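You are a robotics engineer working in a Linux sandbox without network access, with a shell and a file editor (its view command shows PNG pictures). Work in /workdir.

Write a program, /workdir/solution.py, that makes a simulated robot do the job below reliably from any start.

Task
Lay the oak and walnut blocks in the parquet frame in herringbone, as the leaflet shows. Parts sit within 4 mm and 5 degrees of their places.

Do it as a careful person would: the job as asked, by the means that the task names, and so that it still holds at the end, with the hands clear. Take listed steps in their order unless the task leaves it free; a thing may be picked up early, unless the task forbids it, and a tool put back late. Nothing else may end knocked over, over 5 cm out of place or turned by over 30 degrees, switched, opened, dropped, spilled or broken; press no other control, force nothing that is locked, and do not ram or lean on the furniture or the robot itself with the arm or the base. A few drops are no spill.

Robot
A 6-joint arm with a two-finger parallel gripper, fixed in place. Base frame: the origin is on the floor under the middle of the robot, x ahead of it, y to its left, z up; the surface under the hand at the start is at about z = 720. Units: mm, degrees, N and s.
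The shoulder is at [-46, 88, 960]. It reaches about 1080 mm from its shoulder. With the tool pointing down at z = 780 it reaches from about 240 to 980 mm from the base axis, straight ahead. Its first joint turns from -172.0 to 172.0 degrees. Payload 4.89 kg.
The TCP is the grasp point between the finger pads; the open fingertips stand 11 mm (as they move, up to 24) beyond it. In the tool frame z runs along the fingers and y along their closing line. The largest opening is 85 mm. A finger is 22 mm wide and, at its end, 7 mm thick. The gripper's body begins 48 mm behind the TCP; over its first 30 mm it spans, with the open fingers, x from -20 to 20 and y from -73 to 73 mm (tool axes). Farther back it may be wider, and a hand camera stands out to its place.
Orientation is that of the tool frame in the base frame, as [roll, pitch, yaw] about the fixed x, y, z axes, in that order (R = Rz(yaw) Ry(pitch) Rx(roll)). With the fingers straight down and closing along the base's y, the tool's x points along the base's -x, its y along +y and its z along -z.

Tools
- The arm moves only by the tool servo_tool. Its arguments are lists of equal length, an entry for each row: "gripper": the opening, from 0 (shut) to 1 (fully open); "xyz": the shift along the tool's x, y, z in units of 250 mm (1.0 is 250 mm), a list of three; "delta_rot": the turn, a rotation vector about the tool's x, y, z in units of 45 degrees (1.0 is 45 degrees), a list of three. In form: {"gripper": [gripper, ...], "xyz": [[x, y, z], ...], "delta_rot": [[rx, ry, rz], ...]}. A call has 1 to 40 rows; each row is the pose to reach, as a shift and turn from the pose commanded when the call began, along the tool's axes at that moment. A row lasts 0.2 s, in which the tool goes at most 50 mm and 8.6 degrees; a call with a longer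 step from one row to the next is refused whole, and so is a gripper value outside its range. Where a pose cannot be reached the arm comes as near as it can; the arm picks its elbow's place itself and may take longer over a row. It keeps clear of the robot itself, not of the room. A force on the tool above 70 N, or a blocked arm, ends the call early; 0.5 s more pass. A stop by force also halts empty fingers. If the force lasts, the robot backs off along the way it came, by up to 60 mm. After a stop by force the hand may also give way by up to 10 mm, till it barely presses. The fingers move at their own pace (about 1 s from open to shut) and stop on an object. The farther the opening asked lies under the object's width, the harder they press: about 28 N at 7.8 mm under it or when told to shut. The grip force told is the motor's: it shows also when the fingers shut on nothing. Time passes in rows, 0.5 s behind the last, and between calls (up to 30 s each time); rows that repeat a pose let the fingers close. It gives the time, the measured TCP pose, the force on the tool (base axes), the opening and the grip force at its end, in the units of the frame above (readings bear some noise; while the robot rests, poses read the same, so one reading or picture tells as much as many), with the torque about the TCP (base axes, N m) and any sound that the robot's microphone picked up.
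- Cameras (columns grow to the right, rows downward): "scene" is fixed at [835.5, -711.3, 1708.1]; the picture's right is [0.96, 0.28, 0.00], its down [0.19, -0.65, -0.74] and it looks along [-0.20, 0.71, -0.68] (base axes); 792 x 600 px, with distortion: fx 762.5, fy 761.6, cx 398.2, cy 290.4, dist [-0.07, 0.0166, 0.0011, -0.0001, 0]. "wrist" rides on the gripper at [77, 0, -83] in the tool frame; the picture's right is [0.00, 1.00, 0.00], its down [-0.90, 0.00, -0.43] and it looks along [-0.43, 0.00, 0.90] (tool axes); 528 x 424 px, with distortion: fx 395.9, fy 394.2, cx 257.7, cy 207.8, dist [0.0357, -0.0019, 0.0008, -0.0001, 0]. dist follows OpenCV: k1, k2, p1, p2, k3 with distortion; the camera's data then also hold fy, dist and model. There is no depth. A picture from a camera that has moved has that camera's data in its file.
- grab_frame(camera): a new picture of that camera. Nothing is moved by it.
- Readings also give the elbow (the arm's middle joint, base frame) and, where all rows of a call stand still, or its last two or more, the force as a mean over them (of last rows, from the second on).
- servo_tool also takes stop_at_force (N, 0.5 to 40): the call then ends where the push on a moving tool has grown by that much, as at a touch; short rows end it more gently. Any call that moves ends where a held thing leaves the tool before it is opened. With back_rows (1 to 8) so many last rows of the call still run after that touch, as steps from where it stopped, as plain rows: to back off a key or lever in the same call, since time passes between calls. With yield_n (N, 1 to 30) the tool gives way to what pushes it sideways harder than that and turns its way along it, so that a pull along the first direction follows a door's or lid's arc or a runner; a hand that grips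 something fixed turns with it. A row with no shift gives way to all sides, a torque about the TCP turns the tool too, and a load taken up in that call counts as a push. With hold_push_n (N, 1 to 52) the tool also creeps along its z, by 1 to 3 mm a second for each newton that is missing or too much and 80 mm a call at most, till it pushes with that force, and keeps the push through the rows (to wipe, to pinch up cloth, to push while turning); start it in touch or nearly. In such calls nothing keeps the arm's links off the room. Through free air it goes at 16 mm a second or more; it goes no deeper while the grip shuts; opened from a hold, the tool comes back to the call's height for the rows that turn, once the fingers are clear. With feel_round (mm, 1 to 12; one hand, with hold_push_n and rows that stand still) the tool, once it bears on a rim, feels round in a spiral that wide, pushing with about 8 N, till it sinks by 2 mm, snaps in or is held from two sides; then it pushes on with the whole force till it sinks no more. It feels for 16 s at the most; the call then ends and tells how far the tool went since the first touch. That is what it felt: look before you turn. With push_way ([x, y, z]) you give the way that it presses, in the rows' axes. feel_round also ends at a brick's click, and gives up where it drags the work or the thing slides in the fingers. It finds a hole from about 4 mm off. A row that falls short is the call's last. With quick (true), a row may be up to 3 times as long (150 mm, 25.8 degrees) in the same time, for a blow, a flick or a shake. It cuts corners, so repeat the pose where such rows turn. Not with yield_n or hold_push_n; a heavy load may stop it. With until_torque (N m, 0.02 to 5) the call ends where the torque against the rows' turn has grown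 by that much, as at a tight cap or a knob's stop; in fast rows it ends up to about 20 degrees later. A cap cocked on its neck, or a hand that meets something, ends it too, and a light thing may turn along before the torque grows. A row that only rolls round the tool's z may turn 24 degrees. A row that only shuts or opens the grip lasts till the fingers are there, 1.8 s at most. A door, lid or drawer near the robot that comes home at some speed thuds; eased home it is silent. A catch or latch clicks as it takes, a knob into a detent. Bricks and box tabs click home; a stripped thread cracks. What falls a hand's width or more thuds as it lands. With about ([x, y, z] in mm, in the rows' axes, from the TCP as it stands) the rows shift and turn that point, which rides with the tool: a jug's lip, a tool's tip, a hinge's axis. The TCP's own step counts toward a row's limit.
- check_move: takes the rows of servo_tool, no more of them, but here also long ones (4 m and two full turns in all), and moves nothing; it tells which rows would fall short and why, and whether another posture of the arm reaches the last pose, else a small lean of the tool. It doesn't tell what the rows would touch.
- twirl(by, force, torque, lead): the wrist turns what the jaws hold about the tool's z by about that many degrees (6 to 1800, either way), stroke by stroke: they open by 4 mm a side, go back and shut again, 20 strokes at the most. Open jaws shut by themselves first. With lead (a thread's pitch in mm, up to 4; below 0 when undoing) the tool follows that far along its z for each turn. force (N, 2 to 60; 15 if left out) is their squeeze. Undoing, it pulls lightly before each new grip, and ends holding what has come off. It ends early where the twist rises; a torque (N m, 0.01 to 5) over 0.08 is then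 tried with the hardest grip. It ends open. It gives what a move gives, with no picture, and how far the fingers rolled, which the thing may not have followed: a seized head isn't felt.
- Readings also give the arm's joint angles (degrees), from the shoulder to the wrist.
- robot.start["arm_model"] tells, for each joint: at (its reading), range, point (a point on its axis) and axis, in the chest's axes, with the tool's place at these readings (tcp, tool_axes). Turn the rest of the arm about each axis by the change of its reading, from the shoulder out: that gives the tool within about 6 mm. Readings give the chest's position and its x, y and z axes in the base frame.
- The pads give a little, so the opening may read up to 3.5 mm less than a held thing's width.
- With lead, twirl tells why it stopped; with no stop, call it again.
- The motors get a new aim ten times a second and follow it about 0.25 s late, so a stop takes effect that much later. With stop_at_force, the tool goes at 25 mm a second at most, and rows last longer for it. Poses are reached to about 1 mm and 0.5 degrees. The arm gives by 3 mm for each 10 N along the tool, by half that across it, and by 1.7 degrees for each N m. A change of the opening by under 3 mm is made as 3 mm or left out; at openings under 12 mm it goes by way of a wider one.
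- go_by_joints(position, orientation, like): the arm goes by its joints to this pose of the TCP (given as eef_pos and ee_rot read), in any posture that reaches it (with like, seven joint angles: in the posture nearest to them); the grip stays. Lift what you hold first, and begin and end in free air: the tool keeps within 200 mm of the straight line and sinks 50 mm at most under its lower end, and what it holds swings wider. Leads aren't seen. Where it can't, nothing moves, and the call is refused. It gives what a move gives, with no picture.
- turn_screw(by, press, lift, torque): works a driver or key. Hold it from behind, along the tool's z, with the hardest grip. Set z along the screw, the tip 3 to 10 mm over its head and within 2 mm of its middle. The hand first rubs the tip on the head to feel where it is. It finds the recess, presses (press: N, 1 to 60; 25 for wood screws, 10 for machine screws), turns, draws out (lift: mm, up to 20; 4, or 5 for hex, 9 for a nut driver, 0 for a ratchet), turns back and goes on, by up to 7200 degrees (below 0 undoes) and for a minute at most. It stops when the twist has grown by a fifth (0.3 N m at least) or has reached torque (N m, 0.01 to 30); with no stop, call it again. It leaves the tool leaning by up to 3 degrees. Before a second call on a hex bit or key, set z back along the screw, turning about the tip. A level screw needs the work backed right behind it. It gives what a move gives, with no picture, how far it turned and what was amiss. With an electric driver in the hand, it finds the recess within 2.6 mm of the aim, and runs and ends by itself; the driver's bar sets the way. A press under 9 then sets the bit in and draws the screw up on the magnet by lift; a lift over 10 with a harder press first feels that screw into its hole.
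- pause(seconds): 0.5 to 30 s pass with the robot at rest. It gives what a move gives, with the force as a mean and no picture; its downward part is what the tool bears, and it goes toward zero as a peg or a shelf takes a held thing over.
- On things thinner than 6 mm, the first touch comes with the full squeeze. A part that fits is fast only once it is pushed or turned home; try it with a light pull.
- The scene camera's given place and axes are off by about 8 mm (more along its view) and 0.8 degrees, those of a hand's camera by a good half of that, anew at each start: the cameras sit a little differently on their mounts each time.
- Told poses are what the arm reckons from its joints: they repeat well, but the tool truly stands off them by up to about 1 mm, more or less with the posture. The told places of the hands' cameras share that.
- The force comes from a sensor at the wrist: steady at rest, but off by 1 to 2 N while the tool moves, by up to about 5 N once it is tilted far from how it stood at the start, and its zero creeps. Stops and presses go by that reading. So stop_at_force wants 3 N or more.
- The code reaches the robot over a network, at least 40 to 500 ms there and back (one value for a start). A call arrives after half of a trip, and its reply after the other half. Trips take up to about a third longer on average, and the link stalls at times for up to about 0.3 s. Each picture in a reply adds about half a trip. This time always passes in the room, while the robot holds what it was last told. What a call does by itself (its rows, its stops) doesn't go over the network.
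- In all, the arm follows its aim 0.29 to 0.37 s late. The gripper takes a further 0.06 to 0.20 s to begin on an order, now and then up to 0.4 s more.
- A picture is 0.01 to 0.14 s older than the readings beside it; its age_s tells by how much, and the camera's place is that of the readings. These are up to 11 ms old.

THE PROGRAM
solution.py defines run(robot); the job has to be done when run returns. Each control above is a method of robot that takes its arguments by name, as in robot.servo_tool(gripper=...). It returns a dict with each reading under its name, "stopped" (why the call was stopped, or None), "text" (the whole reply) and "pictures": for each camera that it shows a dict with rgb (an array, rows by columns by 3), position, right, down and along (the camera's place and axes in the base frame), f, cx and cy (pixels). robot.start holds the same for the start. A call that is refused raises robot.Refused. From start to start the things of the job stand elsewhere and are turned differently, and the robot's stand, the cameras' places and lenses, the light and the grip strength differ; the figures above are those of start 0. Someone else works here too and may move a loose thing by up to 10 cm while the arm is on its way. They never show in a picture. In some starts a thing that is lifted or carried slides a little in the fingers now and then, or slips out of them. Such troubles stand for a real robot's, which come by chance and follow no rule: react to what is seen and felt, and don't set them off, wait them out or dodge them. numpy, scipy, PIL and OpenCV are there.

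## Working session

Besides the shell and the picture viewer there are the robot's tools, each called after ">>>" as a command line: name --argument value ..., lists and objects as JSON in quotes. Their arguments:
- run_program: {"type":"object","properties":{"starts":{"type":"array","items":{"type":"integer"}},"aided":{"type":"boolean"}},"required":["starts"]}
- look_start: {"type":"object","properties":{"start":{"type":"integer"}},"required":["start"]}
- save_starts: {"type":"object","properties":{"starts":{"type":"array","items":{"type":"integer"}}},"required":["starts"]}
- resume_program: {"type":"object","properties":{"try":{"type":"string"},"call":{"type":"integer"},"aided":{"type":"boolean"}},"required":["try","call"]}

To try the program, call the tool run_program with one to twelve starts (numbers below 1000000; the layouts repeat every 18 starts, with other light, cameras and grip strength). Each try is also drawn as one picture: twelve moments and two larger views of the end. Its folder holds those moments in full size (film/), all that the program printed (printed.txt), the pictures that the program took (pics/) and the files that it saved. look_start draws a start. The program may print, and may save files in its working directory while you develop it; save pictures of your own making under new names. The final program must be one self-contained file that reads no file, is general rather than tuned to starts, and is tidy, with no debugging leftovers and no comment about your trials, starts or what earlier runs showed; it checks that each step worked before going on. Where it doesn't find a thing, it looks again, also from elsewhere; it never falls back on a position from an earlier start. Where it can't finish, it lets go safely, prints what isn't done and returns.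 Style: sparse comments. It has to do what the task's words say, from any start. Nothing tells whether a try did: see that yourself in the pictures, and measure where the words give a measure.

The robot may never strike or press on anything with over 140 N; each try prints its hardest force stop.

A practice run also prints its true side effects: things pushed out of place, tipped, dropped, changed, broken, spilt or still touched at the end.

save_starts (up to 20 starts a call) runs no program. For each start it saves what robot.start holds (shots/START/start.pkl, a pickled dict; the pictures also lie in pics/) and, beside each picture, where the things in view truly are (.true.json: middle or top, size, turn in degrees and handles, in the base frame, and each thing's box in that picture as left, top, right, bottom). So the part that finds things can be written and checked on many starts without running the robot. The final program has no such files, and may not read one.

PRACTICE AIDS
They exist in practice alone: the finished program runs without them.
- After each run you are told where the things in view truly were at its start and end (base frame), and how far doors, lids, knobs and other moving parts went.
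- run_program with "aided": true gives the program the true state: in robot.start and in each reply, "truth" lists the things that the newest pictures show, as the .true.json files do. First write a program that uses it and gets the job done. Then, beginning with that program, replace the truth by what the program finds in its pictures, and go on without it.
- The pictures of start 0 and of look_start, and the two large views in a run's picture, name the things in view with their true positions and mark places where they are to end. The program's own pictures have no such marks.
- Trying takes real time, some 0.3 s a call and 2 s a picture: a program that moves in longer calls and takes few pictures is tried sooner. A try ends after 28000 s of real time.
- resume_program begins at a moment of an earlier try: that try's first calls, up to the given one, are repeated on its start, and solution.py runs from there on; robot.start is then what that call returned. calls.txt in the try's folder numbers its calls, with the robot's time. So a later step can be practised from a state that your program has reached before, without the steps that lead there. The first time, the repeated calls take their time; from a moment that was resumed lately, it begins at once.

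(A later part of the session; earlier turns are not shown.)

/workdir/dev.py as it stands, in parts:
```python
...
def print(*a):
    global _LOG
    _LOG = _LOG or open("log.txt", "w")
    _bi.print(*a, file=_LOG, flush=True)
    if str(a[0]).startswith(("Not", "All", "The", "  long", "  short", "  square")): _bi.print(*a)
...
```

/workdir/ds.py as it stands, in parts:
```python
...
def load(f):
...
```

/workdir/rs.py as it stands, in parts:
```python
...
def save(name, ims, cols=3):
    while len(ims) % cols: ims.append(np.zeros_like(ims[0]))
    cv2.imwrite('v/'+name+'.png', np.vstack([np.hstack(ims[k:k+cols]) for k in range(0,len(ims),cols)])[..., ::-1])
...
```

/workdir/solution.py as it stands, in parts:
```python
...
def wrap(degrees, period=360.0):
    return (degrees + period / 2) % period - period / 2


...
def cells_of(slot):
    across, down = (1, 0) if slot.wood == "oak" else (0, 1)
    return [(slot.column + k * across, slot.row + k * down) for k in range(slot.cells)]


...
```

View /workdir/runs/026_start1024/film.png

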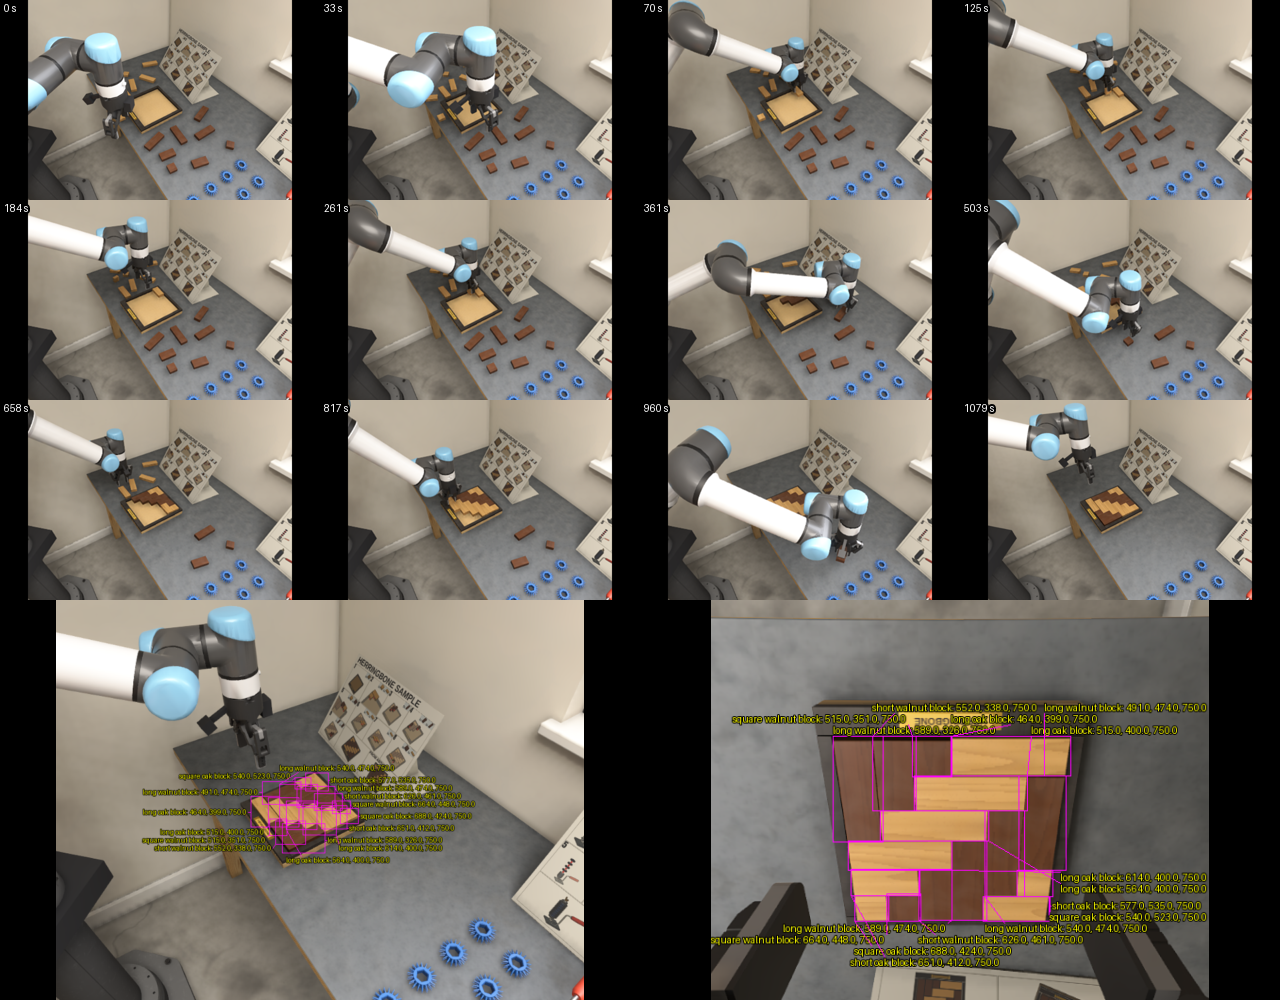

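```bash
cd /workdir && cat > t31.py <<'E'
import numpy as np
from scipy.optimize import linear_sum_assignment
import solution as S
kinds=[('oak',2),('oak',1),('walnut',3),('walnut',3),('walnut',3),('walnut',2),('walnut',1),('oak',1),('oak',2),('oak',3),('oak',3),('oak',3),('oak',3),('walnut',1),('walnut',2),('walnut',3)]
E={
1020:"650 483 135;688 495 135;490 545 45;588 396 -135;589 545 45;626 532 45;663 520 45;540 594 -45;576 606 135;564 471 135;614 471 135;515 470 -45;465 470 -45;515 421 45;552 409 -135;539 545 -135",
1021:"541 430 -45;504 417 -45;553 368 -135;554 220 45;504 368 -135;590 356 45;627 344 45;652 319 135;615 307 -45;479 294 -45;578 294 -45;529 294 -45;429 292 135;479 244 -135;517 232 45;455 368 45",
1022:"612 501 -45;575 489 -45;574 439 45;525 439 -135;624 439 45;587 304 -135;550 316 -135;723 389 135;685 378 135;599 365 135;649 365 -45;501 365 135;550 365 135;698 415 -135;661 427 -135;624 290 45",
1023:"650 484 135;539 595 -45;588 546 45;539 546 -135;490 546 -135;552 410 45;662 522 45;687 497 135;576 607 135;515 472 135;564 472 -45;464 470 -45;613 472 -45;515 422 -135;625 534 45;588 397 45",
1024:"577 535 -45;540 523 135;540 474 -135;589 326 45;589 474 45;626 461 45;664 448 -135;688 424 135;651 412 135;515 400 -45;614 400 135;564 400 135;464 399 -45;515 351 -135;552 338 45;491 474 -135",
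1025:"683 500 -45;646 488 135;695 438 45;695 290 -135;646 439 -135;732 426 45;769 414 -135;793 389 -45;757 377 -45;621 364 135;572 364 135;720 365 -45;670 364 -45;621 314 -135;658 303 -135;596 438 45",
1026:"612 429 135;723 318 135;526 368 45;625 219 46;575 368 45;661 355 45;550 244 45;575 417 135;687 306 135;550 294 135;501 294 135;650 293 135;599 294 135;698 343 -135;586 231 45;624 368 45",
1027:"721 413 135;610 523 -45;659 474 45;561 474 -135;610 474 45;696 462 45;585 350 45;758 425 -45;647 536 135;684 400 -45;635 400 -45;536 400 135;585 400 -45;733 450 45;622 338 45;660 326 -135",
1028:"722 411 135;758 424 -45;610 474 45;561 474 45;660 326 45;623 338 -135;733 449 -135;610 523 -45;647 535 135;685 399 -45;635 400 -45;536 400 135;586 400 -45;586 350 -135;696 462 -135;659 474 -135",
1029:"506 465 -45;618 353 -45;469 403 45;520 254 -135;518 403 45;555 391 45;592 378 -135;469 453 135;580 342 135;493 329 -45;544 328 135;394 328 135;444 329 135;444 280 45;481 268 45;420 403 -135",
1030:"506 465 -45;617 354 -45;420 403 45;469 404 45;518 403 45;555 391 -135;443 279 -135;469 453 135;580 342 -45;493 330 -45;394 328 135;543 330 -45;444 329 135;592 379 45;481 268 45;519 256 45",
1031:"576 394 135;539 382 135;490 333 45;589 185 -135;539 333 45;625 321 -135;662 309 45;687 284 135;651 271 -45;614 259 -45;515 259 135;564 259 135;464 257 -45;514 208 -135;552 197 45;588 333 45"}
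c,s=np.cos(np.radians(-45)),np.sin(np.radians(-45)); R=np.array([[c,-s],[s,c]])
P=[];K=[]
for sl in S.SLOTS:
    col,row=np.mean(S.cells_of(sl),0)+.5
    P.append(R@[(col-3)*35,(3-row)*35]);K.append((sl.wood,sl.cells))
P=np.array(P)
for k,t in E.items():
    A=np.array([[float(x) for x in r.split()] for r in t.split(';')])
    o=A[:,:2].mean(0)-P.mean(0)
    C=np.linalg.norm(A[:,None,:2]-o-P[None],axis=2)+1e3*np.array([[a!=b for b in K] for a in kinds])
    i,j=linear_sum_assignment(C)
    yaw=max(abs(S.wrap(A[a,2]-(-45 if kinds[a][0]=='oak' else 45),180)) for a in i)
    print(k,'pattern middle',o.round(1),'worst off pattern %.1f mm'%C[i,j].max(),'worst yaw',yaw)
E
python3 t31.py
python3 - <<'E'
from PIL import Image, ImageDraw
W=Image.new('RGB',(4*400,3*320))
for n,s in enumerate(range(1020,1032)):
    import glob
    f=sorted(glob.glob(f'/workdir/runs/026_start{s}/pics/*wrist*.png'))
    im=Image.open(f[-1]).convert('RGB').resize((400,320)); ImageDraw.Draw(im).text((4,4),f"{s} ({len(f)})",fill=(255,255,0))
    W.paste(im,(n%4*400,n//4*320))
W.save('/workdir/v/end026.png')
E
```

```text
1020 pattern middle [564.1 495.2] worst off pattern 0.9 mm worst yaw 0.0
1021 pattern middle [528.6 318.6] worst off pattern 1.9 mm worst yaw 0.0
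1022 pattern middle [599.3 389.8] worst off pattern 1.1 mm worst yaw 0.0
1023 pattern middle [563.7 496.4] worst off pattern 1.8 mm worst yaw 0.0
1024 pattern middle [564.4 424.3] worst off pattern 1.5 mm worst yaw 0.0
1025 pattern middle [670.3 389. ] worst off pattern 1.1 mm worst yaw 0.0
1026 pattern middle [599.6 318.2] worst off pattern 1.4 mm worst yaw 1.0
1027 pattern middle [634.6 424.7] worst off pattern 0.8 mm worst yaw 0.0
1028 pattern middle [634.9 424.3] worst off pattern 1.1 mm worst yaw 0.0
1029 pattern middle [493.7 353.6] worst off pattern 1.7 mm worst yaw 0.0
1030 pattern middle [493.4 354. ] worst off pattern 1.3 mm worst yaw 0.0
1031 pattern middle [563.8 283.4] worst off pattern 1.8 mm worst yaw 0.0
```

View /workdir/v/end026.png

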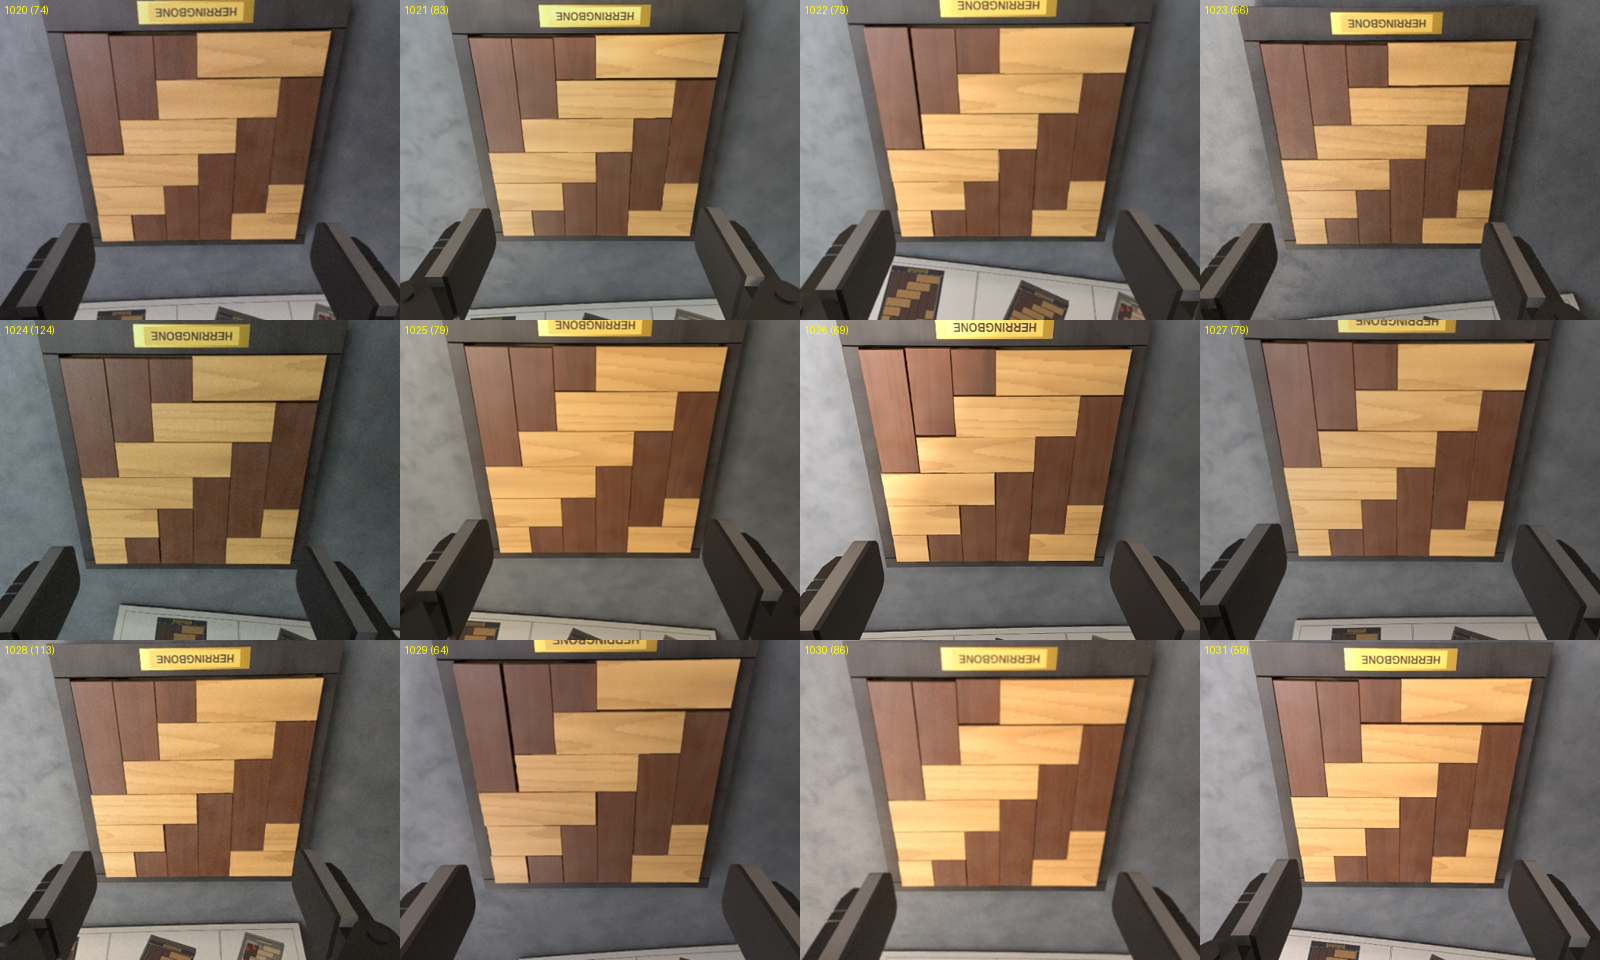

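```bash
cd /workdir && cat runs/026_start10*/calls.txt | awk '{$1="";$2="";$3="";print}' | sort | uniq -c | sort -rn | head; ls runs/026_start1024/pics | head -8; cat runs/026_start1024/pics/$(ls runs/026_start1024/pics | grep json | sed -n 5p); cat p4_arm.py; sed -n 283,305p p6_job.py
```

```text
   4587    servo_tool
    975    grab_frame
000_scene.json
000_scene.png
000_wrist.json
000_wrist.png
002_scene.json
002_scene.png
004_wrist.json
004_wrist.png
{"position": [641.5, 352.6, 1002.3], "right": [-0.707, -0.7072, 0.003], "down": [-0.6356, 0.6373, 0.4358], "along": [-0.3101, 0.3062, -0.9], "f": 395.9, "cx": 257.7, "cy": 207.8, "fy": 394.2, "dist": [0.0357, -0.0019, 0.0008, -0.0001, 0], "model": "radial", "age_s": 0.055}

# ---------------------------------------------------------------- the arm

class Trouble(Exception):
    """A step did not work."""


class Dropped(Trouble):
    """The block left the fingers at one of these places."""

    def __init__(self, places):
        super().__init__("a block slipped out")
        self.places = places


class Arm:
    def __init__(self, robot):
        self.robot, self.reading = robot, robot.start
        self.aim = self.tool
        self.opening = min(85.0, robot.start["grip_width"])
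        self.mount = self.tool.inverse() * camera_pose(robot.start["pictures"]["wrist"])
        self.carrying = False
        model = robot.start["arm_model"]
        joints = np.array(model["point"], float) + robot.start["chest position"]
        tcp = np.array(model["tcp"], float) + robot.start["chest position"]
        across, outward = np.array(model["axis"][1]), np.array(model["axis"][5])
        links = np.diff(joints[[1, 3, 4]], axis=0)
        self.hub = joints[0]
        self.span = np.linalg.norm(links - np.outer(links @ across, across), axis=1).sum()
        self.offset = (joints[6] - self.hub) @ across
        self.wrist = abs((joints[6] - joints[4]) @ outward)
        self.hand = np.linalg.norm(np.cross(tcp - joints[5], outward))

    @property
    def tool(self):
        return tool_pose(self.reading)

    @property
    def heading(self):
        return bearing(self.aim.R[:, 1]) - 90

    @property
    def lean(self):
        return float(np.degrees(np.arcsin(self.aim.R[:, 2] @ way(self.heading))))

    @property  # DEV
    def force(self):  # DEV
        return np.array(self.reading.get("mean force") or self.reading["ft_force"], float)  # DEV
  # DEV
    def azimuth(self, p):
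        """The heading of the arm's own plane when it reaches for p."""
        d = np.asarray(p) - self.hub
        return bearing(d) - np.degrees(np.arcsin(min(1.0, self.offset / flat(d))))

    def reaches(self, p, heading=None, lean=0.0):
        heading = self.azimuth(p) if heading is None else heading
        along = tool_axes(heading, lean)[:, 2]
        wrist = np.asarray(p) - self.hand * along
        azimuth = self.azimuth(wrist)
        across = way(azimuth + 90)
        out = np.cross(along, across)
        end = wrist - self.wrist * out / np.linalg.norm(out) - self.offset * across - self.hub
        return (np.linalg.norm(end) < self.span - 5 and flat(wrist - self.hub) > 290
                and abs(wrap(heading - azimuth)) < 160)

    def within_reach(self, p, lean=0.0):
        """p, or the nearest point toward the robot that can be reached."""
        p = np.array(p, float)
        back = way(self.azimuth(p)) * (-4 if flat(p - self.hub) > 500 else 4)
        for _ in range(150):
            if self.reaches(p, None, lean):
                break
            p += back
        return p

    def send(self, poses, guard):
        start, back = self.aim.p, self.aim.inverse()
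        steps = [back * pose for pose in poses]
        options = {"stop_at_force": guard} if guard else {}
        try:
            self.reading = self.robot.servo_tool(
                gripper=[self.opening / 85] * len(steps),
                xyz=[(s.p / 250).tolist() for s in steps],
                delta_rot=[(Rotation.from_matrix(s.R).as_rotvec(degrees=True) / 45).tolist() for s in steps],
                **options)
        except self.robot.Refused as refusal:
            raise Trouble(f"a move was refused: {refusal}") from refusal
        stopped, miss = self.reading["stopped"], np.linalg.norm(self.tool.p - poses[-1].p)
        short = "short by" in self.reading["text"] or miss > 15
        if not stopped and (short or miss > 3): print("! miss", short, round(miss, 1), len(poses))  # DEV
        self.aim = self.tool if stopped or short else poses[-1]
        if self.carrying and (self.reading["grip_width"] < THICK / 2 or "left the tool" in (stopped or "")):
            self.carrying = False
            raise Dropped([self.tool.p, start, (self.tool.p + start) / 2])
        if stopped and not guard:
            raise Trouble("the arm was stopped: " + stopped)
        if short and not stopped and miss > 6:
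            raise Trouble("the arm fell short")
        return bool(stopped)

    def swing(self, a, b):
        """How far the hand turns between two poses, by the way that the wrist allows."""
        first, last = (self.azimuth(p) + wrap(heading - self.azimuth(p)) for p, heading, _ in (a, b))
        return last - first

    def between(self, a, b, count):
        """Even steps from one (TCP, heading, lean) to another."""
        swing = self.swing(a, b)
        return [(a[0] + (b[0] - a[0]) * k, a[1] + swing * k, a[2] + (b[2] - a[2]) * k)
                for k in np.arange(1, count + 1) / count]

    def go(self, p, heading=None, lean=None, opening=None, step=36.0, guard=None, rest=1):
        """Moves in a straight line; with a guard, tells whether a touch ended the move."""
        start = (self.aim.p, self.heading, self.lean)
        goal = (np.array(p, float), start[1] if heading is None else heading, start[2] if lean is None else lean)
        self.opening = self.opening if opening is None else opening
        swing = np.hypot(self.swing(start, goal), goal[2] - start[2])
        count = max(1, int(np.ceil(max(np.linalg.norm(goal[0] - start[0]) / step, swing / 8))))
        poses = [Pose(q, tool_axes(h, a)) for q, h, a in self.between(start, goal, count)]
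        poses += poses[-1:] * rest
        size = 40 if swing < 160 else 18
        for k in range(0, len(poses), size):
            if self.send(poses[k:k + size], guard):
                return True
        return False

    def trust_reading(self):
        """In free air, draws the reckoned aim toward where the tool is told to be."""
        miss = self.aim.inverse() * self.tool
        self.aim = self.aim.nudged(np.r_[miss.p, Rotation.from_matrix(miss.R).as_rotvec(degrees=True)] / 2)

    def fingers(self, opening):
        self.go(self.aim.p, opening=opening, rest=3)

    def look(self):
        picture = self.robot.grab_frame(camera="wrist")["pictures"]["wrist"]
        return View(picture, self.tool * self.mount, self.tool, self.reading["grip_width"])

    def look_from_afar(self):
        picture = self.robot.grab_frame(camera="scene")["pictures"]["scene"]
        return View(picture, camera_pose(picture))
        arm.go(p + 30 * UP, grip.heading, 0, grip.width + GRIP_ROOM)
        arm.trust_reading()
        touched = arm.go(p, step=4, guard=5)
        if not touched:
            arm.fingers(0)
        width = arm.reading["grip_width"]
        print("  grip", block, block.pose.p.round(1), grip.plain, round(grip.width, 1), touched, width, (arm.tool.p - p).round(1))  # DEV
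        if touched or width < THICK - 4:
            arm.fingers(grip.width + GRIP_ROOM)
            self.rise()
            self.lose(block)
            if touched:
                bench.bumps.append(grip)
            else:
                self.blanks.append(block.pose.p)
            return
        pose, self.plain = arm.tool.inverse() * block.pose, grip.plain and abs(width - CELL) < 2
        self.held = block.placed(Pose(pose.p * [1, 0, 1], np.diag([-1.0, 1, -1])) if self.plain else pose)
        self.grain = 90 * round((block.grain_in(view) - grip.heading) / 90)
        arm.carrying, self.blanks, bench.bumps = True, [], []
        bench.forget(block)

    def release(self):
```

```bash
cd /workdir && cat > t32.py <<'E'
import glob,json,numpy as np,sys
for d in sorted(glob.glob(sys.argv[1])):
    L=[]
    for f in sorted(glob.glob(d+'/pics/*_wrist.json')):
        j=json.load(open(f)); r=j['right']
        L.append((int(f.split('/')[-1][:3]),j['position'][2],np.degrees(np.arctan2(r[1],r[0])),j['position']))
    w=lambda a:(a+180)%360-180
    T=[]
    for a,b,c in zip(L,L[1:],L[2:]):
        if a[0]>30 and abs(w(b[2]-a[2])-80)<4 and abs(w(c[2]-a[2])+80)<4 and abs(a[1]-b[1])<3:
            T.append(('search' if a[1]>990 else 'side',a[0]))
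    print(d[5:],' '.join(f"{k}{n}" for k,n in T))
E
python3 t32.py 'runs/026_*'; echo; python3 t32.py 'runs/025_*'; for s in 164 165 166; do grep -c '! dropped' runs/025_start$s/log.txt; done
```

```text
026_start1020 search236 search425 search442
026_start1021 search160 search177 side191 search447 side459 side489
026_start1022 search184 search405 search423 search490
026_start1023 search451
026_start1024 search76 search99 search122 search138 side151 search262 side275 search308 side322 side353 search512 search529 side541 side571 search582 side595
026_start1025 search361 search403 search420 search461
026_start1026 search387 search404
026_start1027 search106 search378 search420 search437
026_start1028 search133 search152 side165 side199 search301 search318 search383 side396 side427 side458 side488 search524 side584
026_start1029 search78
026_start1030 search361 search378 search398 search419 side431
026_start1031 

025_start164 search200 search222 side236 search297 search316 search503 side541
025_start165 
025_start166 search297 side311 search406 search424 side436 search472 search491 side504 side536
2
0
3
```

```bash
cd /workdir && python3 - <<'E'
from PIL import Image, ImageDraw
import glob
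C={1021:[160,177,447],1024:[76,99,122,138,262,308,512,529,582],1028:[133,152,301,318,383,524],1030:[361,378,398,419],1022:[184,490],1023:[451],1025:[361,461],1027:[106],1029:[78],1020:[236]}
items=[(s,n) for s in C for n in C[s]]
W=Image.new('RGB',(6*290,5*233))
for k,(s,n) in enumerate(items):
    im=Image.open(f'/workdir/runs/026_start{s}/pics/{n:03d}_wrist.png').convert('RGB').resize((290,233)); ImageDraw.Draw(im).text((4,4),f"{s} #{n}",fill=(255,255,0))
    W.paste(im,(k%6*290,k//6*233))
W.save('/workdir/v/s026.png'); print(len(items))
E
```

```text
30
```

View /workdir/v/s026.png

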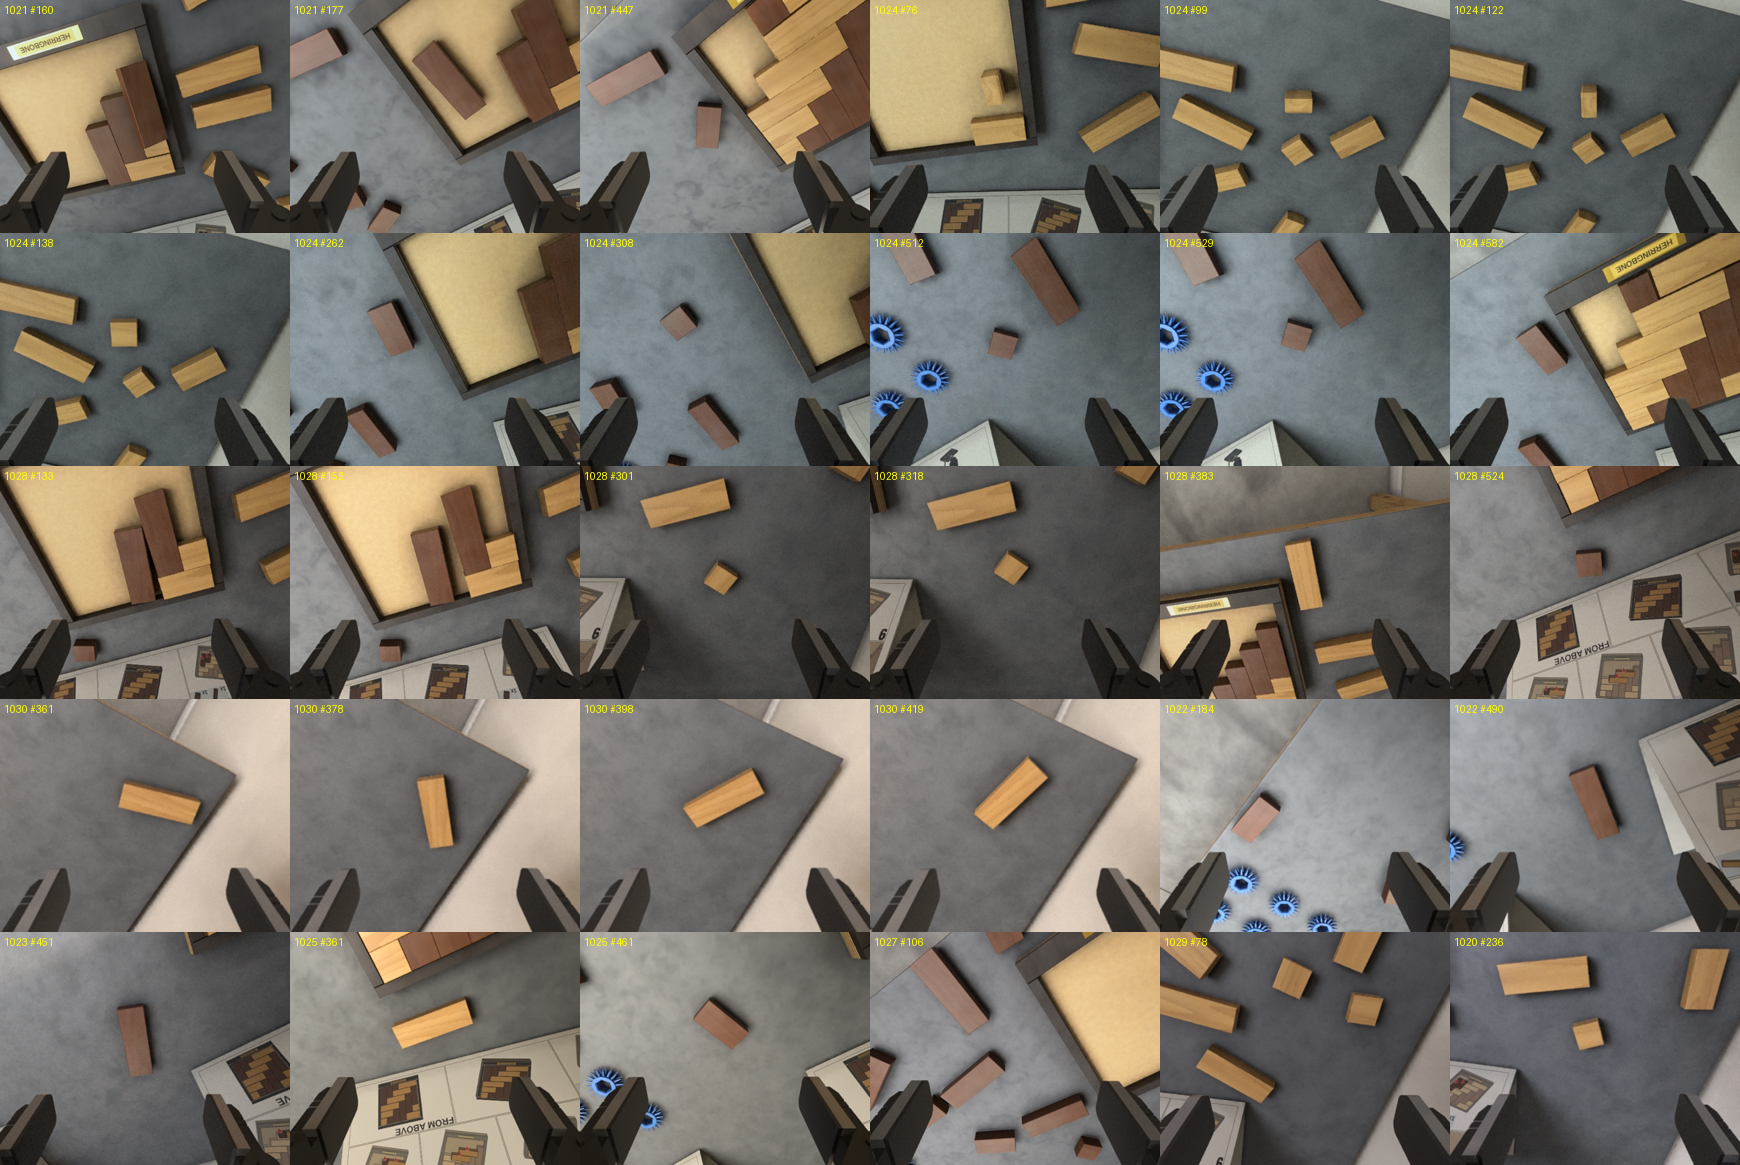

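```bash
cd /workdir; cmp solution.py final_v2.py && echo same
```

```text
same
```

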